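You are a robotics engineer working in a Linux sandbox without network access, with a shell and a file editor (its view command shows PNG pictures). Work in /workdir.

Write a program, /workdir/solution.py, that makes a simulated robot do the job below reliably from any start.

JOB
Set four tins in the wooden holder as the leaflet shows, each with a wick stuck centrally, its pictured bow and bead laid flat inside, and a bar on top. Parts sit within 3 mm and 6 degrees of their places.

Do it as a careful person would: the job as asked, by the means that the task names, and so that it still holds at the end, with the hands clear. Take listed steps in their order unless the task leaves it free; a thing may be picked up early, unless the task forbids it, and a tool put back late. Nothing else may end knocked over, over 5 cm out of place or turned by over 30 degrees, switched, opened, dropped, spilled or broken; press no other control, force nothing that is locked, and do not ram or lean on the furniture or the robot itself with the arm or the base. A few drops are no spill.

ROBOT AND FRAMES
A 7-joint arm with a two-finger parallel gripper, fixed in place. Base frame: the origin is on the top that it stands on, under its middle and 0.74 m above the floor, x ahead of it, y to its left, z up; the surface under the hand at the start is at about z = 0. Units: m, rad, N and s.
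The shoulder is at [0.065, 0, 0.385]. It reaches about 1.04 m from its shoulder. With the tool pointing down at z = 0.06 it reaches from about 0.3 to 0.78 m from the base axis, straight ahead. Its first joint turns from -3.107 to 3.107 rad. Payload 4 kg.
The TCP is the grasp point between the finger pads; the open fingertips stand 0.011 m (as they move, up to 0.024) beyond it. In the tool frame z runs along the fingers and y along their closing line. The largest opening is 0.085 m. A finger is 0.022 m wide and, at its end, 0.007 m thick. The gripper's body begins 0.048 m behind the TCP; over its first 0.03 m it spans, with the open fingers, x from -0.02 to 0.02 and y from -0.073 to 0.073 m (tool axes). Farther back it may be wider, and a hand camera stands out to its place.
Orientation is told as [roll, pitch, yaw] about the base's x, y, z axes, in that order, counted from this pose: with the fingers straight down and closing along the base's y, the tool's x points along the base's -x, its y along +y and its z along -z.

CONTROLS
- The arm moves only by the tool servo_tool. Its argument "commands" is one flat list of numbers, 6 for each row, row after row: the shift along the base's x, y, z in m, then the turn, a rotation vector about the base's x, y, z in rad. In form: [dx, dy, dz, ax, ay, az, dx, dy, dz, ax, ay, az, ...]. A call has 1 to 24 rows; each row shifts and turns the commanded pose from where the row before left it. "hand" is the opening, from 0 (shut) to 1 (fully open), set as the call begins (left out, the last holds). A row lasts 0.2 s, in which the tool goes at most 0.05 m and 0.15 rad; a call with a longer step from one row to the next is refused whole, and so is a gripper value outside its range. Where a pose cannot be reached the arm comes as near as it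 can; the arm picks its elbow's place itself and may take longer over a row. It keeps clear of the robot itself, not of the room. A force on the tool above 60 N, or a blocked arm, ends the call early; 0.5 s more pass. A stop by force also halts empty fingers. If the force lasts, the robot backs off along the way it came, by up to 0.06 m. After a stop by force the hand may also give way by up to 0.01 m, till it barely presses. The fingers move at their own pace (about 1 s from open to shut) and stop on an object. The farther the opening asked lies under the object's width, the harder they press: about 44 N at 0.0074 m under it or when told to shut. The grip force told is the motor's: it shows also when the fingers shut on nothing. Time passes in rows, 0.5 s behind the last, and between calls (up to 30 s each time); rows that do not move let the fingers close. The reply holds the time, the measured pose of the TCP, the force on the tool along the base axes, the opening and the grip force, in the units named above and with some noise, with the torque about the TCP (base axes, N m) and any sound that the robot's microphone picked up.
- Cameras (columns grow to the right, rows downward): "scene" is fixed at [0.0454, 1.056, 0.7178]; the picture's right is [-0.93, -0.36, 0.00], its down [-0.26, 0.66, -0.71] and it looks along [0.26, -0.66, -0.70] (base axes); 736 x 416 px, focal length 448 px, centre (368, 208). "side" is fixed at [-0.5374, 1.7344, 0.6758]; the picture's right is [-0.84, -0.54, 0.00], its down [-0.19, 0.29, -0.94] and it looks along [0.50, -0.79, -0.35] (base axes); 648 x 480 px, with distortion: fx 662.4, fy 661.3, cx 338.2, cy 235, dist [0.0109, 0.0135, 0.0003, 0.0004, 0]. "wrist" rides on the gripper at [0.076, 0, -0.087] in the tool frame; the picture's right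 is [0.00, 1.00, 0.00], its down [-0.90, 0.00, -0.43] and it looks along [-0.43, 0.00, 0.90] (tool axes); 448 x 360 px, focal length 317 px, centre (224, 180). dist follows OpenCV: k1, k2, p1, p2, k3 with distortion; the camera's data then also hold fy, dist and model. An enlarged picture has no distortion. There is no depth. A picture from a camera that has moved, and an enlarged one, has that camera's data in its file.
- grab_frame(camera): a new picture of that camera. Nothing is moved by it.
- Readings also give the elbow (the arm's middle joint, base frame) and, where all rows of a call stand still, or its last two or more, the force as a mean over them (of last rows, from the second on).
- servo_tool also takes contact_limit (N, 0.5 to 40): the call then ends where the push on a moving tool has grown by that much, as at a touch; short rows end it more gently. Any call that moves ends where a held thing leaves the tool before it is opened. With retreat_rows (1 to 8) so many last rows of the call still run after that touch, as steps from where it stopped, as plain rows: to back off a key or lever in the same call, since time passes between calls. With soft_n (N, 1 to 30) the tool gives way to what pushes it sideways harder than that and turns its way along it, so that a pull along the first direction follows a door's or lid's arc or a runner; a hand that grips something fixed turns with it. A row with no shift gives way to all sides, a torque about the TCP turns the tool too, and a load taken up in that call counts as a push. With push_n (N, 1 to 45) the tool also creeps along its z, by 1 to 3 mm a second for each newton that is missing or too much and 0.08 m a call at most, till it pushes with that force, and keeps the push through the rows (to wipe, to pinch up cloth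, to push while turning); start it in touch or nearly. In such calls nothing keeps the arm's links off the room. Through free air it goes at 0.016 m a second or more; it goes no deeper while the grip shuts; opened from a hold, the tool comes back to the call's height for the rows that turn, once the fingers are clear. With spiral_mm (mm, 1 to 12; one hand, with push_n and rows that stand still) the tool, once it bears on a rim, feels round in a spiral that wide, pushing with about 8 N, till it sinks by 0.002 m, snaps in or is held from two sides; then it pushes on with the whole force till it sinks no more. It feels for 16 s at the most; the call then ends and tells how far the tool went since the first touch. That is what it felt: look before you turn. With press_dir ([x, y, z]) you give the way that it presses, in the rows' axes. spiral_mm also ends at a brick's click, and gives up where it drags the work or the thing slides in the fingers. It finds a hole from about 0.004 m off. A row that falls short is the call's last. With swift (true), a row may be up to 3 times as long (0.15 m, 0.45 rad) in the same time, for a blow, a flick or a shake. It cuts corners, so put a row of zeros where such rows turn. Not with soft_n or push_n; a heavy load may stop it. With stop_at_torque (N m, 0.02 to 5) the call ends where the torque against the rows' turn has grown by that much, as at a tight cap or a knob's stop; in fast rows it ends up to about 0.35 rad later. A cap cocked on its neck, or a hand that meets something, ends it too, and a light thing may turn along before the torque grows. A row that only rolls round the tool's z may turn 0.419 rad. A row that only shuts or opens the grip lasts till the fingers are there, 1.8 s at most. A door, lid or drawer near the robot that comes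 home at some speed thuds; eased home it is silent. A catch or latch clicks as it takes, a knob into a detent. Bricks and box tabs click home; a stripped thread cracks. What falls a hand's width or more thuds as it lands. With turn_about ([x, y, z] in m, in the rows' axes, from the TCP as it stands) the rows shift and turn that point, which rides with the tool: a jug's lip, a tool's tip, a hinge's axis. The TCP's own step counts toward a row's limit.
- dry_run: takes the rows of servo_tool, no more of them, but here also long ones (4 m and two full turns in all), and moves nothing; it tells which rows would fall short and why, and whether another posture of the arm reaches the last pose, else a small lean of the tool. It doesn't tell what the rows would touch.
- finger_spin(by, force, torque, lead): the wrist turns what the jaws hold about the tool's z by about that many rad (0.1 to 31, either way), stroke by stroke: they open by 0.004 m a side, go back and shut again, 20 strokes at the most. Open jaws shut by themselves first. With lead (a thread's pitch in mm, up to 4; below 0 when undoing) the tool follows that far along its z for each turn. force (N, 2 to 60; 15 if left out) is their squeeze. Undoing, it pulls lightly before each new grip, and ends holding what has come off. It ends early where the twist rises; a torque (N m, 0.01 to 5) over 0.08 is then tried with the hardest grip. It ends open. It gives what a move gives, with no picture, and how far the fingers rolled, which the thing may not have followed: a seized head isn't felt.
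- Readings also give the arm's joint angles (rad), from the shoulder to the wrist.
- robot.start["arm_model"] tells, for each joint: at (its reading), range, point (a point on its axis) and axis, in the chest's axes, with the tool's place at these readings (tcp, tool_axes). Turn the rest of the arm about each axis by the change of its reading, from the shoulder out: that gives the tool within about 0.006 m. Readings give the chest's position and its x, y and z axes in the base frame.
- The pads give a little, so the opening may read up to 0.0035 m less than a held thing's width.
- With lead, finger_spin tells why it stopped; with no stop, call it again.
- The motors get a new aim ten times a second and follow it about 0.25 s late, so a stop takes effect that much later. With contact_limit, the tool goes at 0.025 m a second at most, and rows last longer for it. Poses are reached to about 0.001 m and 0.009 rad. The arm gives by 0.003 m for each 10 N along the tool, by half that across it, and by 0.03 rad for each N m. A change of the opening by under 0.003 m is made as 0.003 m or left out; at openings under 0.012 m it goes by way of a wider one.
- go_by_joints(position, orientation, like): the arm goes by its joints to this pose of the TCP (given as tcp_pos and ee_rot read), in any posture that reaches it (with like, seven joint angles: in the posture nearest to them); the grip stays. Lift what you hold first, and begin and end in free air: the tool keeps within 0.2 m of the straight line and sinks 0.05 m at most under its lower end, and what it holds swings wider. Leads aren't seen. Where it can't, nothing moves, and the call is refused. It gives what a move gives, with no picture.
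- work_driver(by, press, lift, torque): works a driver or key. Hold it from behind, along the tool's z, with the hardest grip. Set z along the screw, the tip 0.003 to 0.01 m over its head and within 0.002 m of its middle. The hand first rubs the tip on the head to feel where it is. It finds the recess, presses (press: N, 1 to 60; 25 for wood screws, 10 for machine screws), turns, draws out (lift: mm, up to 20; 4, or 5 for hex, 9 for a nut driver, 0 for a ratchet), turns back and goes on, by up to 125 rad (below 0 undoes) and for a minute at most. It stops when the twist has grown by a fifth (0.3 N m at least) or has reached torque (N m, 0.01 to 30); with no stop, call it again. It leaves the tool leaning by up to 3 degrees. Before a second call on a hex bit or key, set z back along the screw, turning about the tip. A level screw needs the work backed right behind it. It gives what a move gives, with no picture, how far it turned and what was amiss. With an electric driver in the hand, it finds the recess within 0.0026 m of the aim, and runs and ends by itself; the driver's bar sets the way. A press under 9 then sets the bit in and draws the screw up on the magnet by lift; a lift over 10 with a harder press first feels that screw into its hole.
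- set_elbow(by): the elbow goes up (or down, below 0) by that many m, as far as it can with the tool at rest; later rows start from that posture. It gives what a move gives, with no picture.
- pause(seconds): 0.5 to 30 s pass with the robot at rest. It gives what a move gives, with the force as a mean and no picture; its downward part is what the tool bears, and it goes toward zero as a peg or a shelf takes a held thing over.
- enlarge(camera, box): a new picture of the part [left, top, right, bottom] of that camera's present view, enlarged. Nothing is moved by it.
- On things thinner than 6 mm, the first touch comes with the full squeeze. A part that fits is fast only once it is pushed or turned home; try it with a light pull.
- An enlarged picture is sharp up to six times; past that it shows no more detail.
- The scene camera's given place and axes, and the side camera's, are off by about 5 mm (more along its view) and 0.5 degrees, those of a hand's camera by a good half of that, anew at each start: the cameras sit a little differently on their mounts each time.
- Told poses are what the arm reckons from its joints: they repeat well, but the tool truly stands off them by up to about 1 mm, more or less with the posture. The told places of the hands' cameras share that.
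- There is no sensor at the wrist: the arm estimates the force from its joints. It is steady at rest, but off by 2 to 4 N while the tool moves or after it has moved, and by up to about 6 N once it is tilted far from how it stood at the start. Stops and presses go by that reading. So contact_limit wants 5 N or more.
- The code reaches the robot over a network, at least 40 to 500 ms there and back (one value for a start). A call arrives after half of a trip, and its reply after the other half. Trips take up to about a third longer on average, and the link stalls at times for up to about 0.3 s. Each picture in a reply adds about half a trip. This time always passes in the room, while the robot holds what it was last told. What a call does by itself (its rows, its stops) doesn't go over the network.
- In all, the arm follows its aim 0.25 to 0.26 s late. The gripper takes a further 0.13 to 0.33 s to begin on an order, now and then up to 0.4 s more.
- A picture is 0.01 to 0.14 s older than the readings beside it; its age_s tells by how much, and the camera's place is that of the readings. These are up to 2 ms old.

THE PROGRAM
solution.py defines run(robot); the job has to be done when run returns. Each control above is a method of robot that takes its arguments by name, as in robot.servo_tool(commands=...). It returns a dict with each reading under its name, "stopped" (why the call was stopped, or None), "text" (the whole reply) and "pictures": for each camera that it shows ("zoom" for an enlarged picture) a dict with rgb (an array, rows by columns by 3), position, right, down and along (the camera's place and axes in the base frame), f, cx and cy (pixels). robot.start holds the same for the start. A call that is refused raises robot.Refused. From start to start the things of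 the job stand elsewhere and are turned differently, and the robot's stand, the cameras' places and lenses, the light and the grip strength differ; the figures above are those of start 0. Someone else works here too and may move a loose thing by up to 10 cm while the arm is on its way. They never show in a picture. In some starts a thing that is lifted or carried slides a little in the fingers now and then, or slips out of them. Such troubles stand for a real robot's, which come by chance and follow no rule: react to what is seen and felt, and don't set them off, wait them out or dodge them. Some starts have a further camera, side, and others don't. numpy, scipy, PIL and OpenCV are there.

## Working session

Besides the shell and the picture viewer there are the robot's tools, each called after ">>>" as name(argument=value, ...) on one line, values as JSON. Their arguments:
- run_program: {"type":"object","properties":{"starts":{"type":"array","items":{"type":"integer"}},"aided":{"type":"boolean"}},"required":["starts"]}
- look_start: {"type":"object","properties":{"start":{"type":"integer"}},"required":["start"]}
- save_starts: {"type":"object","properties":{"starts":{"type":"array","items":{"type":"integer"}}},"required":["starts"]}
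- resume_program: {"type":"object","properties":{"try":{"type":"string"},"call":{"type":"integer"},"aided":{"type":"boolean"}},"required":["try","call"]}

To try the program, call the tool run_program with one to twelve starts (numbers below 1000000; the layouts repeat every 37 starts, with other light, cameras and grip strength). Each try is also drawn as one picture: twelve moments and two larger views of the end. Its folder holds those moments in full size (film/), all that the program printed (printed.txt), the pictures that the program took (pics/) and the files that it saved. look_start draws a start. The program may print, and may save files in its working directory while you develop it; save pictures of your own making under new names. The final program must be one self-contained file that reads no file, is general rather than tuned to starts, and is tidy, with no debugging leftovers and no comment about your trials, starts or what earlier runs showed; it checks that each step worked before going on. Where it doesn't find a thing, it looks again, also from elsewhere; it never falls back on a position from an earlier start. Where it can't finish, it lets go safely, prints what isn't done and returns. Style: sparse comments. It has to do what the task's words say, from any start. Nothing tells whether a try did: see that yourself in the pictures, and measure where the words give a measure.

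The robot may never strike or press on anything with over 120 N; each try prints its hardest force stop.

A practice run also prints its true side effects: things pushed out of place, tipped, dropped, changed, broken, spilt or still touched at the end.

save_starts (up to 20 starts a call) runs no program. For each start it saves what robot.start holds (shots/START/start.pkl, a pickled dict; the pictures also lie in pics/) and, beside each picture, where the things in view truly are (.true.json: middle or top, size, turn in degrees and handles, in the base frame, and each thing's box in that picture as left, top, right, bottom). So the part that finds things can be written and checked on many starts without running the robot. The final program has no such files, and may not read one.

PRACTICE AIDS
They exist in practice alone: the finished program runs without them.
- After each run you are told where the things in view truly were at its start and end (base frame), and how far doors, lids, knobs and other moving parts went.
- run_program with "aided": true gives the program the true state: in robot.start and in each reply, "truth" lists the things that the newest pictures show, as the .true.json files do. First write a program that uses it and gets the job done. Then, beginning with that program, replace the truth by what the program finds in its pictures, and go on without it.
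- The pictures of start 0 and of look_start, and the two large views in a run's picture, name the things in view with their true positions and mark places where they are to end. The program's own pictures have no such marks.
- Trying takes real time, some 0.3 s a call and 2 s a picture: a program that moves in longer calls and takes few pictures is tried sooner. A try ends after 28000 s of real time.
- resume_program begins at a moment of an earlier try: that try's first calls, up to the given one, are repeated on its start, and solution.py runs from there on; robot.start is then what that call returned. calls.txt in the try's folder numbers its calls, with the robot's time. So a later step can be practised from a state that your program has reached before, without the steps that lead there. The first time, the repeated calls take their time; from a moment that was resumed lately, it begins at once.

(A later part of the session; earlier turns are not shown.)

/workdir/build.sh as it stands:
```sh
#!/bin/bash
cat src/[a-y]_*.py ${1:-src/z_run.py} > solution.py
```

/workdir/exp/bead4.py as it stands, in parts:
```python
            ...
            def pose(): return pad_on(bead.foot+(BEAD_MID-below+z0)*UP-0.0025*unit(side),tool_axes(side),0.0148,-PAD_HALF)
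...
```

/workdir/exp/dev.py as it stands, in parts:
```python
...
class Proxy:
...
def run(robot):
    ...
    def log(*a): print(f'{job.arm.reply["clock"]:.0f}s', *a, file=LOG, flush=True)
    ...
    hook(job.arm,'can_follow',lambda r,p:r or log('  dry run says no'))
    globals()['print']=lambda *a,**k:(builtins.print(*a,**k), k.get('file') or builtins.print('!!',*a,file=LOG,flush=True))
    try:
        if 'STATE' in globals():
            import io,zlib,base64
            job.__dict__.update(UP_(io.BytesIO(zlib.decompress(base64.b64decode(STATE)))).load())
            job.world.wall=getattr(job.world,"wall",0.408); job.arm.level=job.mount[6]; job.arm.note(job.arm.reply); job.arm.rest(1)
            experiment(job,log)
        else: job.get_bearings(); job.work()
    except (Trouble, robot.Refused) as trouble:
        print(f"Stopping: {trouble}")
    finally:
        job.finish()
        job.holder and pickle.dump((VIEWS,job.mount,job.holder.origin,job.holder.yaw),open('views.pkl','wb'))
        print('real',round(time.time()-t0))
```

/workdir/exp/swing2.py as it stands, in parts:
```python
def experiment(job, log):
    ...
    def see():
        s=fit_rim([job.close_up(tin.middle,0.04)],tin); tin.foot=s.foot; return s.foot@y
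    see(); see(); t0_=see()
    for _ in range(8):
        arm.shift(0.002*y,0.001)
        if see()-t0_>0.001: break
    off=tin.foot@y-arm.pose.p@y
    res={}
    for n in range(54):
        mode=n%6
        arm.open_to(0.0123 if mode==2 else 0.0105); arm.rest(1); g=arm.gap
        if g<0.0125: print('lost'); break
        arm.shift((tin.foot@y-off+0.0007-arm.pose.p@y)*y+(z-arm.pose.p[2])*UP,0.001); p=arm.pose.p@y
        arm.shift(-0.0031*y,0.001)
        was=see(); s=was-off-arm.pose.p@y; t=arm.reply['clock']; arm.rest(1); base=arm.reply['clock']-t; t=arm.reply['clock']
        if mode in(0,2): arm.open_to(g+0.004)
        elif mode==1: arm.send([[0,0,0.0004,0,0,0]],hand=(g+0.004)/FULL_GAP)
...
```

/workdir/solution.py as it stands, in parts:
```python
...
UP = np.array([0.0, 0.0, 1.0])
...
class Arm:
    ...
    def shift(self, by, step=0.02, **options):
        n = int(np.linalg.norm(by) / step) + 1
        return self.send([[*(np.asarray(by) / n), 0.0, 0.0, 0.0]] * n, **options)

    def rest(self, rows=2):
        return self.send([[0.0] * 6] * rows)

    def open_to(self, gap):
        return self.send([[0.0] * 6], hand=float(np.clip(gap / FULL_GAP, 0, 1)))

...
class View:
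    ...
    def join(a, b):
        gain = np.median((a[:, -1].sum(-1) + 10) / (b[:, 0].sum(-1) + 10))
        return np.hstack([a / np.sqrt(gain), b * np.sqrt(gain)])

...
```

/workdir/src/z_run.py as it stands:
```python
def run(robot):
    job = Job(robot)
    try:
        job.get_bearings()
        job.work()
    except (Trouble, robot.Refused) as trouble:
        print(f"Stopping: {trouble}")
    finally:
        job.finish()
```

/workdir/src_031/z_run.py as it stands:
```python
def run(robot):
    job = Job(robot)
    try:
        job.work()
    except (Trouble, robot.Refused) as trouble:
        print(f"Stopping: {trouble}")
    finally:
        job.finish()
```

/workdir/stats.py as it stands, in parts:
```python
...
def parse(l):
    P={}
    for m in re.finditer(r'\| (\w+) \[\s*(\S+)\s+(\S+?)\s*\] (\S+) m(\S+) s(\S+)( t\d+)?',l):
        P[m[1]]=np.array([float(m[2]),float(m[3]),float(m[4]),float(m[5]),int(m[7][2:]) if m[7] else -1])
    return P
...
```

```bash
cd /workdir; sed -n 930,1240p src/g_job.py
```

```text
        self.check(arm.shift(0.003 * UP, 0.001))
        self.check(arm.shift(0.03 * UP))
        bead.foot = bead.foot + by
        return True

    def raking_ways(self, part):
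        """The free ways along which a part may be shoved, each with a cost that favours the handier ends."""
        world, aim = self.world, heading(next(iter(self.free_spots(part)), SHOULDER) - part.foot)
        points, others = tab_ring(part.foot, part.axis, 12) if part.kind == "wick" else body_points(part), world.others(part)
        others = cKDTree(others[(others[:, 2] > world.floor(part.foot) + 0.002) & (others[:, 2] < 0.03), :2])
        for aside, far in itertools.product(wrap(all_round(12)), (0.06, 0.03)):
            by = far * unit(aim + aside)
            rooms = [others.query((points + share * by)[:, :2])[0].min() for share in np.linspace(0, 1, 7)]
            if min(rooms[1:]) > min(rooms[0] - 0.001, 0.006):
                cost = abs(aside) + 0.5 * (far < 0.05) + 3 * (not self.handy(replace(part, foot=part.foot + 0.7 * by), part))
                if cost < 4.7:
                    yield cost, by

    def raking_stroke(self, part):
        """Where the shut fingertips go down, behind a part or inside a tin, and how far they then travel."""
        world, points, fingers = self.world, body_points(part), finger_boxes(0.0)
        clearance = world.obstacles([part])
        poses = [(cost, pose) for cost, pose in hooking_poses(part) if clearance(pose.moved(0.02 * UP), 0.0) > -0.01]
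        options = [(cost + extra, by, pose) for extra, by in self.raking_ways(part) for cost, pose in poses]
        for _, by, pose in sorted(options, key=lambda option: option[0])[:3000]:
            tip = pose.out([0, 0, tip_reach(0.0)])
            backs = np.outer(np.arange(0.0, 0.07, 0.003), normal(by))
            back = next((back for back in backs if box_gap(pose.into(points + back), fingers[:2] + fingers[3:5]) > 0.003), backs[-1])
            start = tips_at(pose.moved(-back), [0.0], max(world.floor(tip - back), world.floor(tip)) + 0.0015)
            stroke = by + normal(by) * (0.012 if part.kind == "tin" else 0.004)
            if all(within_reach(p) and clearance(p, 0.0) > 0.003
                   for p in (start.moved(shift + 0.003 * UP) for shift in (0 * UP, 0.03 * UP, stroke / 2, stroke))):
                return start, stroke
        raise Trouble(f"a {part.kind} is out of reach")

    def rake(self, part):
        """Shoves a part that the hand cannot grip toward a handier place."""
        arm, (start, stroke) = self.arm, self.raking_stroke(part)
        arm.open_to(0.0)
        self.travel(start.moved(0.03 * UP))
        self.approach(start, -UP, 0.014)
        self.lost = True
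        if self.feel(start.p - arm.pose.p):
            self.check(arm.shift(0.0007 * UP))
        self.check(arm.shift(stroke, 0.005))
        self.check(arm.shift(-0.005 * normal(stroke)))
        self.check(arm.shift(0.04 * UP))

    def pouring_poses(self):
        """Poses over a bare place that take the held tin well past lying on its side."""
        clearance, options = self.world.obstacles([self.held]), []
        for (rank, spot), side, (lean, z) in itertools.product(enumerate(self.free_spots(self.held)[:90:6]), all_round(),
                                                               ((88, 0.068), (88, 0.1), (78, 0.06))):
            poses = [Pose(spot + z * UP, pitched(side, a)) for a in np.linspace(0, lean, 5)]
            if all(within_reach(pose) for pose in poses):
                options.append((max(strain(pose) for pose in poses) + 0.03 * rank - lean / 15 + 20 * z, poses))
        for _, poses in sorted(options, key=lambda option: option[0]):
            if (all(clearance(pose, self.arm.gap) > 0.004 and pose.wrist[2] + SHOULDER[2] > WRIST_R + 0.01 for pose in poses[::-1])
                    and self.arm.can_follow(sweep(self.arm.pose, self.arm.twist, poses[0])[::3] + poses)):
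                return poses
        raise Trouble("there is no room to tip a tin out")

    def tip_out(self, k):
        """Empties a tin over the bench and puts it back as it stood; its wick is stuck and stays."""
        arm, world, tin, wick = self.arm, self.world, self.done["tin"][k], self.done["wick"][k]
        tin.flat = False
        try:
            self.take([tin], None)
        finally:
            tin.flat = True
        self.withdraw(k, *self.done)
        world.parts = [part for part in world.parts if part is tin or apart(part.middle, tin.foot) > TIN_R]
        self.lost = True
        poses = self.pouring_poses()
        self.travel(poses[0])
        self.check(arm.follow(poses[1:]))
        self.check(arm.send([[0, 0, z, 0, 0, 0] for z in (0.015, -0.015) * 5]))
        self.check(arm.follow(poses[-2::-1]))
        self.travel(self.grip.pose.moved(0.03 * UP))
        self.seat(self.grip.pose)
        for part in filter(None, (tin, wick)):
            part.placed, self.done[part.kind][k] = True, part
        if wick:
            world.parts.append(wick)
            self.jolted.add(k)

    def examine(self, part):
        """Measures a fallen bow, bead or bar from three sides, and sees which way up it lies; gives the pictures."""
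        world = self.world
        self.arm.open_to(FULL_GAP)
        for _ in range(2):
            expected = part.foot
            views = self.look_round(part.middle, {"bow": 0.03, "bead": 0.02, "bar": 0.05}[part.kind], 3)
            seen = self.refit(part, views)
            if seen.score < 0.75 and part.kind != "bar":
                seen = max(seen, self.refit(spot_near(views[0], expected, 0.035, part, world.palette), views), key=lambda fit: fit.score)
            self.update(part, seen)
            if apart(part.foot, expected) < (0.012 if part.kind == "bow" else 0.007):
                break
        if part.kind == "bow":
            part.flat = lies_face_up(views, part, world.palette, world.of("wick"))
        return views

    def stand_up(self, bead):
        """Rolls a bead until its hole is upright, as far as there is room for that."""
        top, was, heads, radius = UP, bead.foot, 0, BEAD_R - 0.0002
        for _ in range(12):
            views = self.examine(bead)
            bore = fit_bore([(view, self.refit(bead, [view]).middle) for view in views])
            heads += bore[2] < 0
            bead.flat = bore[2] > 0.98 or heads > 2  # its two mouths may look alike
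            if bead.flat:
                return
            top = turn(np.cross(UP, bead.foot - was) / radius) @ top
            top, was = -bore if bore[2] >= 0 and bore @ top < 0 else bore, bead.foot
            ways = all_round(8) if top[2] < -0.98 else [heading(top) + np.pi]
            if not any(self.roll(bead, 0.9 * radius * min(np.arccos(top[2]), 2.4) * unit(way)) for way in ways):
                return
        raise Trouble("a bead does not come upright")

    def withdraw(self, k, *kinds):
        """Counts these parts of pocket k as loose again."""
        for kind in kinds:
            if self.done[kind][k]:
                self.done[kind][k].placed, self.done[kind][k] = False, None

    def remedy(self, k, attempt):
        """The correction that an open tin and its bow need next, or None."""
        bow, frame, slack = self.done["bow"][k], Frame(np.zeros(3), self.holder.yaw), 0.005 * attempt
        cramped = any(self.offset(part, k) > 0.85 for part in self.contents(k)) or not bow
        if cramped and not inside(frame.into(self.off_centre(k)), np.array([0.0006, 0.0008]) + 0.00005 * attempt):
            return self.centre
        if not bow or (self.offset(bow, k) < 0.93 + slack and self.skew(bow, k) < (0.97 if self.tilt(bow, k) else 0.8) + slack):
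            return None
        x, y = frame.into(bow.foot - self.aim("bow", k))
        return self.push if -0.003 < x < 0.0005 and abs(y) < 0.0018 and abs(self.twist_off(bow)) < 0.26 else self.drag

    def confirm(self, k):
        """Measures what is in pocket k. A tin or a bow is moved into its place; what else is amiss is done anew."""
        littered = self.inspect(k)
        wick, bow, bead, bar = (self.done[kind][k] for kind in ("wick", "bow", "bead", "bar"))
        limits = ((wick, 1.0), (bow, 1.0), (bead, 0.97), (bar, 0.95))
        if littered and not bar:
            self.tip_out(k)
        elif not (bead or bar):
            self.adjust(k)
        elif littered or any(part and self.misfit(part, k) > most + 0.03 * self.redone[k] for part, most in limits):
            self.redone[k] += 1
            self.withdraw(k, "bar" if bar else "bead")
        elif k in self.jolted and not bar:
            self.press_again(k)
        else:
            self.unchecked.discard(k)

    def adjust(self, k):
        """Corrects a tin with no bead in it yet."""
        tin, wick, bow = (self.done[kind][k] for kind in ("tin", "wick", "bow"))
        for attempt in range(12):
            if not self.done["wick"][k]:
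                break
            x, y = Frame(tin.foot, self.holder.yaw).into(wick.foot)
            if (np.hypot(x, y) > 0.003 if bow else x > -0.0011 or np.hypot(x, y) > 0.0025) and self.redone[k] < 4:
                self.redone[k] += 1
                if bow:
                    self.tip_out(k)
                    return
                self.withdraw(k, "wick")
                break
            remedy = (k in self.jolted and self.press_again) or (attempt < 10 and self.remedy(k, attempt))
            if not remedy:
                break
            remedy(k)
        if bow and self.done["wick"][k] and self.misfit(bow, k) > 1.05:
            self.withdraw(k, "bow")
            self.fetched.pop(("bow", k), None)
        else:
            self.unchecked.discard(k)

    # ---- the steps

    def loose(self, kind, k):
        parts = self.world.of(kind, placed=False)
        if kind in ("bow", "bead"):
            inks = self.world.palette.inks[kind]

            def unlike(part, ink):
                return np.linalg.norm((part.tone - ink)[1:])

            parts = [part for part in parts if unlike(part, inks[k]) < min(0.45, 0.1 + min(unlike(part, ink) for ink in inks))]
        return parts

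    def pockets_under(self, part, margin):
        distances = np.linalg.norm((body_points(part)[:, None] - self.holder.out(POCKETS))[..., :2], axis=-1)
        return set(np.flatnonzero(distances.min(0) < TIN_R + margin).tolist())

    def in_the_way(self, k):
        """The uppermost loose part in pocket k, or in or on its tin."""
        parts = [part for part in self.world.parts if not part.placed and part.kind != "tin"
                 and k in self.pockets_under(part, -0.004 if self.done["tin"][k] else 0.005)]
        return sorted(parts, key=lambda part: -part.foot[2])[:1]

    def doubt(self, pockets):
        self.unchecked |= {k for k in pockets if self.done["tin"][k]}

    def dislodge(self, part):
        """Gets a part that the hand cannot grip to where it can."""
        k = next((k for k, tin in enumerate(self.done["tin"]) if tin and tin is self.world.tin_at(part.foot)), None)
        if k is None:
            self.rake(part)
            return
        self.doubt([k])
        if self.done["bar"][k]:
            self.withdraw(k, "bar")
        elif part.kind == "bow":
            self.world.parts.remove(part)  # the next look into the tin tells whether it may stay there
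            self.ghosts.append(part)
        else:
            self.tip_out(k)

    def unload(self):
        """Puts down what is still held and gets the hand clear; tells whether a part was set down in good order."""
        arm = self.arm
        if self.held and self.holding():
            try:
                part = self.held
                self.check(arm.shift(0.02 * UP))
                self.park()
                part.flat = part.kind in ("tin", "wick")
                return True
            except Trouble:
                arm.shift(-max(0.0, lowest(arm.pose, finger_boxes(arm.gap) + self.load())) * UP, 0.004, contact_limit=5)
                arm.open_to(arm.gap + 0.004)
        if self.held:
            self.held.flat, self.held = False, None
        arm.shift(0.04 * UP)
        return False

    def put(self, kind, k):
        """Fetches a part for pocket k; tells whether it went there, or only to where it is handier."""
        blocking = self.in_the_way(k)
        parts = blocking or self.loose(kind, k)
        if not parts:
            self.doubt(range(4))
            raise Trouble(f"no {kind} was found")
        parts = [part for part in parts if part.flat] or parts[:1]
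        first, in_tin = parts[0], self.world.tin_at(parts[0].foot) in filter(None, self.done["tin"])
        try:
            if in_tin and (first.kind == "bow" or sum(apart(pose.p, first.middle) < 0.03 for pose in self.failed_grips) > 2):
                raise NoGrip()
            if not first.flat and first.kind != "bead":
                self.examine(first)
            elif not first.flat and not blocking and not in_tin:
                self.stand_up(first)
            ready = first.flat and (not blocking or first.kind == kind == "wick")
            self.take([first] if kind == "bead" else parts, k if ready else None)
        except NoGrip:
            self.dislodge(first)
            return False
        part = self.held
        self.doubt(self.pockets_under(part, 0.003))
        if part.kind == kind:
            self.fetched[kind, k] = part
        if not ready or not self.grip.direct:
            self.park()
            return False
        part.foot, part.yaw = getattr(self, "put_" + kind)(k)
        part.axis, part.placed, self.done[kind][k] = UP.copy(), True, part
        return True

    def step(self, kind, k):
        """Puts a part in its place, unless it is there, and checks its pocket."""
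        try:
            if self.lost:
                self.look_again()
            if (self.done[kind][k] and not self.in_the_way(k)) or self.put(kind, k):
                self.doubt([k])
                self.confirm(k)
        except (Trouble, self.robot.Refused) as trouble:
            print(f"{kind} {k + 1}: {trouble}")
            self.setbacks[kind, k] += 1
            if self.setbacks[kind, k] >= 9:
                raise Trouble(f"{kind} {k + 1} could not be put in") from trouble
            if isinstance(trouble, Gone):
                self.withdraw(k, *list(self.done)[list(self.done).index(trouble.part.kind):])
            self.doubt([k])
            self.lost |= not self.unload()

    def work(self):
        """Goes by the leaflet's order, and looks into each tin once more at the end."""
        tries, reviewed = Counter(), False
        while True:
            tasks = [(kind, k) for k in sorted(self.unchecked) for kind in list(self.done)[::-1] if self.done[kind][k]]
            tasks += [(kind, k) for kind, k in itertools.product(self.done, range(4)) if not self.done[kind][k]]
            if not tasks and reviewed:
                return
            if not tasks:
                self.unchecked, reviewed = set(range(4)), True
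                continue
            tries[tasks[0]] += 1
            if tries[tasks[0]] > 30:
                raise Trouble(f"{tasks[0][0]} {tasks[0][1] + 1} does not come right")
            self.step(*tasks[0])

    def finish(self):
        self.unload()
        self.arm.shift(max(0.0, 0.2 - self.arm.pose.p[2]) * UP, 0.03)
        undone = [f"{kind} {k + 1}" for kind, parts in self.done.items() for k, part in enumerate(parts)
                  if not part or self.misfit(part, k) > 1]
        print("Not done: " + ", ".join(undone) if undone else "All four tins are ready.")
```

```bash
cd /workdir; python - <<'E'
s=open('exp/swing2.py').read()
a=s.index("    for n in range(54):")
s=s[:a]+'''    ASK=[0.0046,0.0052,0.006,0.004,0.0052,0.007]
    for n in range(54):
        mode=n%6; ask=ASK[mode]
        arm.open_to(0.0105); arm.rest(1); g=arm.gap
        if g<0.0125: print('lost'); break
        arm.shift((tin.foot@y-off+0.0007-arm.pose.p@y)*y+(z-arm.pose.p[2])*UP,0.001); p=arm.pose.p@y
        arm.shift(-(ask/2+0.0013)*y,0.001)
        was=see(); s=was-off-arm.pose.p@y; t=arm.reply['clock']; arm.rest(1); base=arm.reply['clock']-t; t=arm.reply['clock']
        arm.open_to(g+ask)
        t=arm.reply['clock']-t-base; a=arm.gap; arm.rest(3); b=arm.gap
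        d=see()-was
        txt=f"{(a-g)*1e3:.1f}>{(b-g)*1e3:.1f}/{t:.1f}s c{(s-(b-g)/2)*1e3:.1f}:{d*1000:.1f}"+'*'*int(d>0.0003)
        if mode==4:
            was=see(); t=arm.reply['clock']; arm.open_to(b-0.0036); t=arm.reply['clock']-t-base; arm.rest(1); d=see()-was
            txt+=f" [{(arm.gap-b)*1e3:.1f}/{t:.1f}s:{d*1000:.1f}"+'*'*int(d>0.0003)+']'
        res.setdefault(mode,[]).append(txt)
    for m in res: log('R',m,ASK[m],' | '.join(res[m]))
    arm.open_to(0.02); arm.shift(0.05*UP)
'''
open('exp/swing3.py','w').write(s)
E
./build.sh exp/dev.py; sed -i 's/        else: job.get_bearings(); job.work()/        else: experiment(job,log)/' solution.py; cat exp/swing3.py >> solution.py; python -c "import ast;ast.parse(open('solution.py').read())"; grep -h " R " runs/102_start*/log.txt
```

```text
862s R 0 3.6>3.6/0.0s c0.9:0.0 | 3.6>3.6/0.4s c1.2:0.0 | 3.6>3.6/0.4s c1.5:1.1* | 3.6>3.6/0.1s c0.7:1.5* | 3.6>3.6/-0.1s c0.5:0.7* | 3.6>3.6/-0.1s c1.1:0.1 | 3.6>3.6/0.2s c0.2:0.2 | 4.4>4.4/0.2s c0.4:0.0 | 3.6>3.6/0.0s c0.6:0.1
862s R 1 3.6>3.6/0.2s c1.0:1.8* | 3.6>3.6/0.1s c0.8:0.6* | 3.6>3.6/-0.1s c1.3:-0.0 | 3.6>3.6/-0.1s c1.7:0.6* | 3.6>3.6/0.0s c0.8:2.0* | 3.6>3.6/0.3s c0.6:2.1* | 3.6>3.6/0.3s c-0.0:2.4* | 3.6>3.6/0.2s c0.9:0.9* | 3.6>3.6/-0.2s c0.6:-0.2
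862s R 2 3.6>3.6/0.2s c0.3:1.6* | 3.6>3.6/0.2s c-0.3:1.4* | 3.6>3.6/0.0s c1.3:-0.0 | 3.6>3.6/-0.2s c0.7:-0.0 | 3.6>3.6/-0.1s c1.1:-0.1 | 3.6>3.6/-0.1s c1.3:0.1 | 3.6>3.6/0.3s c-0.9:3.2* | 3.6>3.6/-0.1s c0.1:-0.2 | 3.6>3.6/-0.2s c0.2:-0.1
862s R 3 2.7>2.7/0.0s c1.3:2.0* | 2.7>2.7/-0.1s c1.2:-0.1 | 2.7>2.7/0.0s c1.1:-0.2 | 2.7>2.7/0.0s c1.6:-0.0 | 2.7>2.7/0.0s c0.4:-0.0 | 2.7>2.7/-0.0s c0.5:1.5* | 2.7>2.7/0.5s c2.2:0.9* | 2.4>2.4/0.0s c1.7:1.6* | 2.7>2.7/0.1s c1.9:0.9*
862s R 4 3.6>3.6/2.2s c-1.0:3.9* | 4.0>4.0/1.8s c1.3:1.4* | 3.6>3.6/1.6s c1.5:1.5* | 3.6>3.6/1.7s c1.6:1.4* | 4.0>4.0/1.8s c0.3:2.4* | 3.6>3.6/1.7s c1.2:1.7* | 4.0>4.0/2.2s c1.1:1.6* | 4.0>4.0/1.6s c1.1:1.7* | 4.0>4.0/1.5s c0.7:2.0*
862s R 5 3.6>3.6/1.2s c0.8:0.4* | 3.6>3.6/0.7s c0.3:1.4* | 3.6>3.6/0.6s c1.1:1.7* | 3.6>3.6/0.9s c1.5:1.3* | 3.6>3.6/0.9s c1.1:1.2* | 3.6>3.6/0.9s c0.8:1.9* | 3.6>3.6/1.4s c0.5:0.1 | 3.6>3.6/1.0s c0.9:-0.0 | 3.6>3.6/0.9s c0.8:1.9*
677s R 0 3.5>3.5/0.4s c0.6:-0.3 | 3.5>3.5/0.4s c1.8:0.1 | 3.5>3.5/0.3s c0.3:0.7* | 3.5>3.5/0.5s c1.7:-0.4 | 3.5>3.5/0.6s c1.6:1.4* | 3.5>3.5/0.6s c1.7:1.5* | 3.5>3.5/0.5s c1.7:1.3* | 3.5>3.5/0.3s c1.3:-0.1 | 3.5>3.5/0.6s c0.0:1.3*
677s R 1 3.5>3.5/0.3s c1.8:-0.1 | 3.5>3.5/0.6s c0.0:1.3* | 3.5>3.5/0.6s c-0.1:0.3* | 3.5>3.5/0.6s c1.7:1.3* | 3.5>3.5/0.2s c0.9:0.1 | 3.5>3.5/0.6s c1.0:2.3* | 3.5>3.5/0.1s c1.4:0.1 | 3.5>3.5/0.3s c-0.9:0.1 | 3.5>3.5/0.3s c1.2:-0.1
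677s R 2 3.5>3.5/0.6s c1.6:-0.0 | 3.5>3.5/0.5s c0.6:1.6* | 3.5>3.5/0.4s c1.7:1.6* | 3.5>3.5/0.3s c1.1:0.0 | 3.5>3.5/0.6s c-0.1:0.7* | 3.5>3.5/0.6s c-0.8:1.5* | 3.5>3.5/0.1s c1.4:-0.1 | 3.5>3.5/0.6s c0.4:0.8* | 3.5>3.5/0.2s c-0.4:-0.1
677s R 3 2.8>2.8/0.4s c1.7:1.5* | 2.4>2.4/0.4s c1.7:1.8* | 2.4>2.4/0.4s c0.5:0.6* | 2.4>2.4/0.4s c0.6:-0.0 | 2.4>2.4/0.4s c1.6:-0.0 | 2.4>2.4/0.2s c1.5:0.7* | 2.4>2.4/0.4s c1.6:1.2* | 2.4>2.4/0.4s c1.2:0.0 | 2.4>2.4/0.3s c1.8:-0.0
677s R 4 3.9>3.9/1.8s c0.4:2.1* | 3.9>3.9/2.1s c2.1:0.9* | 3.5>3.5/1.9s c1.8:1.1* | 3.5>3.5/1.7s c-0.1:2.2* | 3.5>3.5/1.8s c1.4:1.2* | 3.9>3.9/1.9s c1.6:1.3* | 3.5>3.5/1.8s c-0.0:2.0* | 3.5>3.5/1.6s c0.4:1.1* | 3.5>3.5/1.8s c1.5:1.6*
677s R 5 3.5>3.5/1.3s c1.7:0.1 | 3.5>3.5/1.1s c1.3:0.0 | 3.5>3.5/1.5s c0.1:-0.0 | 3.5>3.5/1.1s c1.1:0.0 | 3.5>3.5/1.1s c1.9:-0.0 | 3.5>3.5/1.3s c2.1:-0.0 | 3.5>3.5/1.1s c1.0:-0.1 | 3.5>3.5/1.3s c0.4:0.0 | 3.5>3.5/1.1s c1.6:1.3*
```

>>> run_program(starts=[0,14], aided=true)

```text
start 0: the program ran to its end; ended at 896 s after 698 calls; force stops 0; side effects: none; picture: runs/103_start0/film.png
truly, at the start (base frame, m): unwicked tin middle [0.212, 0.672, 0.013], turned -129.0 degrees; tabbed wick middle [0.19, 0.301, 0.027], turned -136.0 degrees; puffy black bow middle [0.251, 0.247, 0.008], turned -80.0 degrees; large yellow bead middle [0.209, 0.201, 0.011], turned -90.0 degrees; wick bar middle [0.468, 0.701, 0.006], turned 145.0 degrees; unwicked tin middle [0.073, 0.474, 0.013], turned 24.0 degrees; tabbed wick middle [0.37, 0.261, 0.027], turned 70.0 degrees; puffy red bow middle [0.167, 0.247, 0.008], turned -105.0 degrees; large green bead middle [0.293, 0.201, 0.011], turned -90.0 degrees; wick bar middle [0.348, 0.554, 0.006], turned -97.0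 degrees; unwicked tin middle [0.39, 0.443, 0.013], turned 142.0 degrees; tabbed wick middle [0.391, 0.089, 0.027], turned -164.0 degrees; puffy blue bow middle [0.293, 0.247, 0.008], turned -90.0 degrees; large pink bead middle [0.167, 0.201, 0.011], turned -90.0 degrees; wick bar middle [0.25, 0.568, 0.006], turned 98.0 degrees; unwicked tin middle [0.072, 0.671, 0.013], turned -63.0 degrees
truly, at the end (base frame, m): unwicked tin middle [0.212, 0.672, 0.013], turned -129.0 degrees; tabbed wick middle [0.19, 0.301, 0.027], turned -136.0 degrees; puffy black bow middle [0.251, 0.247, 0.008], turned -80.0 degrees; large yellow bead middle [0.209, 0.201, 0.011], turned -90.0 degrees; wick bar middle [0.468, 0.701, 0.006], turned 145.0 degrees; unwicked tin middle [0.073, 0.474, 0.013], turned 24.0 degrees; tabbed wick middle [0.37, 0.261, 0.027], turned 70.0 degrees; puffy red bow middle [0.167, 0.247, 0.008], turned -105.0 degrees; large green bead middle [0.293, 0.201, 0.011], turned -90.0 degrees; wick bar middle [-0.005, 0.362, 0.006], turned -90.0 degrees; unwicked tin middle [0.39, 0.443, 0.013], turned 142.0 degrees; tabbed wick middle [0.391, 0.089, 0.027], turned -164.0 degrees; puffy blue bow middle [0.293, 0.247, 0.008], turned -90.0 degrees; large pink bead middle [0.167, 0.201, 0.011], turned -90.0 degrees; wick bar middle [0.25, 0.568, 0.006], turned 98.0 degrees; unwicked tin middle [-0.06, 0.36, 0.013], turned -68.0 degrees
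Not done: tin 1, tin 2, tin 3, tin 4, wick 1, wick 2, wick 3, wick 4, bow 1, bow 2, bow 3, bow 4, bead 1, bead 2, bead 3, bead 4, bar 1, bar 2, bar 3, bar 4
real 416

start 14: the program ran to its end; ended at 701 s after 698 calls; force stops 0; side effects: none; picture: runs/103_start14/film.png
truly, at the start (base frame, m): unwicked tin middle [0.047, 0.62, 0.013], turned 115.0 degrees; tabbed wick middle [0.336, 0.468, 0.027], turned 153.0 degrees; puffy black bow middle [0.238, 0.354, 0.008], turned -76.0 degrees; large yellow bead middle [0.199, 0.304, 0.011], turned -86.0 degrees; wick bar middle [0.447, 0.789, 0.006], turned -23.0 degrees; unwicked tin middle [0.229, 0.656, 0.013], turned 42.0 degrees; tabbed wick middle [0.363, 0.386, 0.027], turned -54.0 degrees; puffy red bow middle [0.154, 0.347, 0.008], turned -101.0 degrees; large green bead middle [0.283, 0.311, 0.011], turned -86.0 degrees; wick bar middle [0.342, 0.763, 0.006], turned 145.0 degrees; unwicked tin middle [0.23, 0.765, 0.013], turned 118.0 degrees; tabbed wick middle [0.347, 0.285, 0.027], turned 100.0 degrees; puffy blue bow middle [0.28, 0.357, 0.008], turned -86.0 degrees; large pink bead middle [0.157, 0.301, 0.011], turned -86.0 degrees; wick bar middle [0.366, 0.687, 0.006], turned 176.0 degrees; unwicked tin middle [0.064, 0.795, 0.013], turned -168.0 degrees
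truly, at the end (base frame, m): unwicked tin middle [0.047, 0.62, 0.013], turned 115.0 degrees; puffy black bow middle [0.238, 0.354, 0.008], turned -76.0 degrees; large yellow bead middle [0.199, 0.304, 0.011], turned -86.0 degrees; wick bar middle [0.447, 0.789, 0.006], turned -23.0 degrees; unwicked tin middle [-0.039, 0.442, 0.013], turned 66.0 degrees; tabbed wick middle [0.363, 0.386, 0.027], turned -54.0 degrees; puffy red bow middle [0.154, 0.347, 0.008], turned -101.0 degrees; large green bead middle [0.283, 0.311, 0.011], turned -86.0 degrees; wick bar middle [0.342, 0.763, 0.006], turned 145.0 degrees; unwicked tin middle [0.23, 0.765, 0.013], turned 118.0 degrees; tabbed wick middle [0.347, 0.285, 0.027], turned 100.0 degrees; puffy blue bow middle [0.28, 0.357, 0.008], turned -86.0 degrees; large pink bead middle [0.157, 0.301, 0.011], turned -86.0 degrees; wick bar middle [0.366, 0.687, 0.006], turned 176.0 degrees; unwicked tin middle [0.064, 0.795, 0.013], turned -168.0 degrees; tabbed wick middle [0.395, 0.435, 0.027], turned -131.0 degrees
Not done: tin 1, tin 2, tin 3, tin 4, wick 1, wick 2, wick 3, wick 4, bow 1, bow 2, bow 3, bow 4, bead 1, bead 2, bead 3, bead 4, bar 1, bar 2, bar 3, bar 4
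real 362
```

```bash
cd /workdir; grep -h " R " runs/103_start*/log.txt
```

```text
890s R 0 0.0046 4.4>4.4/0.3s c1.2:-0.0 | 4.7>4.7/0.3s c1.2:-0.1 | 4.7>4.7/0.2s c1.0:1.0* | 4.7>4.7/0.2s c0.5:1.2* | 4.7>4.7/0.1s c1.0:0.8* | 4.7>4.7/-0.1s c0.9:-0.1 | 4.7>4.7/-0.2s c0.7:-0.0 | 4.7>4.7/-0.3s c1.6:-0.0 | 4.7>4.7/-0.1s c0.9:-0.0
890s R 1 0.0052 5.6>5.6/0.2s c0.6:1.4* | 5.6>5.6/0.4s c1.1:-0.1 | 5.6>5.6/-0.1s c1.1:-0.1 | 5.6>5.6/-0.2s c0.9:0.6* | 5.6>5.6/0.2s c0.3:1.5* | 5.6>5.6/0.2s c1.2:0.7* | 5.6>5.6/0.4s c1.1:1.1* | 5.6>5.6/0.3s c0.4:0.7* | 5.6>5.6/-0.2s c1.4:-0.0
890s R 2 0.006 5.6>5.6/0.1s c0.1:0.2 | 5.6>5.6/0.3s c1.2:0.8* | 5.6>5.6/-0.1s c1.3:-0.0 | 5.6>5.6/0.0s c0.8:-0.3 | 5.6>5.6/0.1s c1.3:-0.1 | 5.6>5.6/-0.2s c1.2:-0.1 | 5.6>5.6/-0.1s c1.4:-0.0 | 5.6>5.6/-0.1s c1.1:-0.1 | 5.6>5.6/-0.1s c0.9:0.1
890s R 3 0.004 3.6>3.6/0.3s c0.8:2.0* | 3.6>3.6/0.1s c2.0:0.0 | 3.6>3.6/-0.1s c1.1:0.0 | 3.6>3.6/-0.1s c0.9:-0.0 | 3.6>3.6/-0.1s c0.8:-0.0 | 3.6>3.6/0.3s c1.4:1.4* | 3.6>3.6/0.3s c1.0:1.8* | 3.6>3.6/0.2s c0.8:2.3* | 3.6>3.6/0.2s c1.2:1.3*
890s R 4 0.0052 5.6>5.6/-0.1s c0.8:0.1 [-3.9/1.0s:0.0] | 5.6>5.6/-0.1s c0.8:-0.1 [-3.9/1.0s:-0.0] | 5.6>5.6/0.1s c1.1:-0.2 [-3.9/1.1s:0.0] | 5.6>5.6/0.0s c1.4:0.7* [-3.9/1.0s:-0.0] | 5.6>5.6/0.3s c1.1:0.7* [-3.9/1.0s:0.0] | 5.6>5.6/-0.1s c0.9:-0.1 [-3.9/1.0s:-0.0] | 5.6>5.6/-0.2s c0.9:0.1 [-3.9/0.9s:-0.0] | 5.6>5.6/-0.1s c0.8:-0.1 [-3.9/1.0s:-0.1] | 5.6>5.6/-0.1s c0.5:-0.0 [-3.9/1.0s:0.0]
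890s R 5 0.007 6.9>6.9/0.0s c0.9:-0.0 | 6.9>6.9/0.3s c1.4:-0.0 | 6.9>6.9/-0.1s c1.2:0.2 | 6.9>6.9/0.2s c1.1:0.1 | 6.9>6.9/-0.1s c0.6:0.1 | 6.9>6.9/-0.2s c0.5:0.2 | 6.9>6.9/-0.1s c1.9:-0.1 | 6.9>6.9/0.0s c0.9:0.0 | 6.9>6.9/0.3s c1.8:0.1
696s R 0 0.0046 4.3>4.3/0.6s c1.8:-0.0 | 4.3>4.3/0.2s c0.7:0.1 | 4.3>4.3/0.3s c1.2:-0.1 | 4.3>4.3/0.7s c0.6:0.1 | 4.3>4.3/0.5s c1.5:1.3* | 4.3>4.3/0.6s c1.6:0.9* | 4.3>4.3/0.6s c1.4:1.4* | 4.3>4.3/0.3s c0.7:0.0 | 4.3>4.3/0.3s c1.3:1.2*
696s R 1 0.0052 5.5>5.5/0.5s c0.2:-0.0 | 5.5>5.5/0.5s c1.2:0.8* | 5.5>5.5/0.6s c1.4:-0.1 | 5.5>5.5/0.6s c0.4:1.5* | 5.5>5.5/0.3s c0.1:-0.1 | 5.5>5.5/0.4s c-0.2:1.2* | 5.5>5.5/0.1s c1.3:0.1 | 5.5>5.5/0.3s c1.1:0.1 | 5.5>5.5/0.3s c0.6:-0.0
696s R 2 0.006 5.5>5.5/0.3s c2.1:0.0 | 5.5>5.5/0.2s c1.7:0.5* | 5.5>5.5/0.5s c0.7:1.3* | 5.5>5.5/0.1s c1.4:0.1 | 5.5>5.5/0.6s c1.9:0.0 | 5.5>5.5/0.6s c0.9:0.0 | 5.5>5.5/0.1s c1.9:-0.2 | 5.5>5.5/0.6s c1.8:-0.1 | 5.5>5.5/0.1s c1.2:0.0
696s R 3 0.004 3.5>3.5/0.5s c1.1:1.4* | 3.5>3.5/0.6s c1.7:1.4* | 3.5>3.5/0.4s c1.6:-0.0 | 3.5>3.5/0.6s c1.2:0.1 | 3.5>3.5/0.1s c1.3:-0.2 | 3.5>3.5/0.6s c1.1:1.8* | 3.5>3.5/0.6s c1.5:0.7* | 3.5>3.5/0.4s c0.8:-0.0 | 3.5>3.5/0.3s c0.7:-0.0
696s R 4 0.0052 5.5>5.5/0.3s c0.0:-0.2 [-3.9/0.7s:0.2] | 5.5>5.5/0.5s c2.0:0.5* [-3.9/0.7s:0.0] | 5.5>5.5/0.3s c1.0:1.1* [-3.9/0.7s:0.1] | 5.5>5.5/0.3s c0.8:0.0 [-3.9/0.7s:0.1] | 5.5>5.5/0.5s c0.8:-0.1 [-3.9/0.6s:0.0] | 5.5>5.5/0.1s c0.4:0.1 [-3.9/0.6s:0.1] | 5.5>5.5/0.6s c1.0:1.4* [-3.9/0.7s:0.1] | 5.5>5.5/0.1s c0.6:-0.1 [-3.9/0.6s:0.0] | 5.5>5.5/0.6s c1.0:1.0* [-3.9/0.7s:0.1]
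696s R 5 0.007 6.3>6.3/0.2s c1.0:0.1 | 6.3>6.3/0.3s c0.8:-0.1 | 6.3>6.3/0.5s c0.4:-0.1 | 6.3>6.3/0.3s c1.5:-0.0 | 6.3>6.3/0.6s c0.8:-0.2 | 6.3>6.3/0.8s c2.0:0.0 | 6.3>6.3/0.3s c1.7:-0.1 | 6.3>6.3/0.3s c1.1:0.0 | 6.3>6.3/0.1s c2.0:0.0
```

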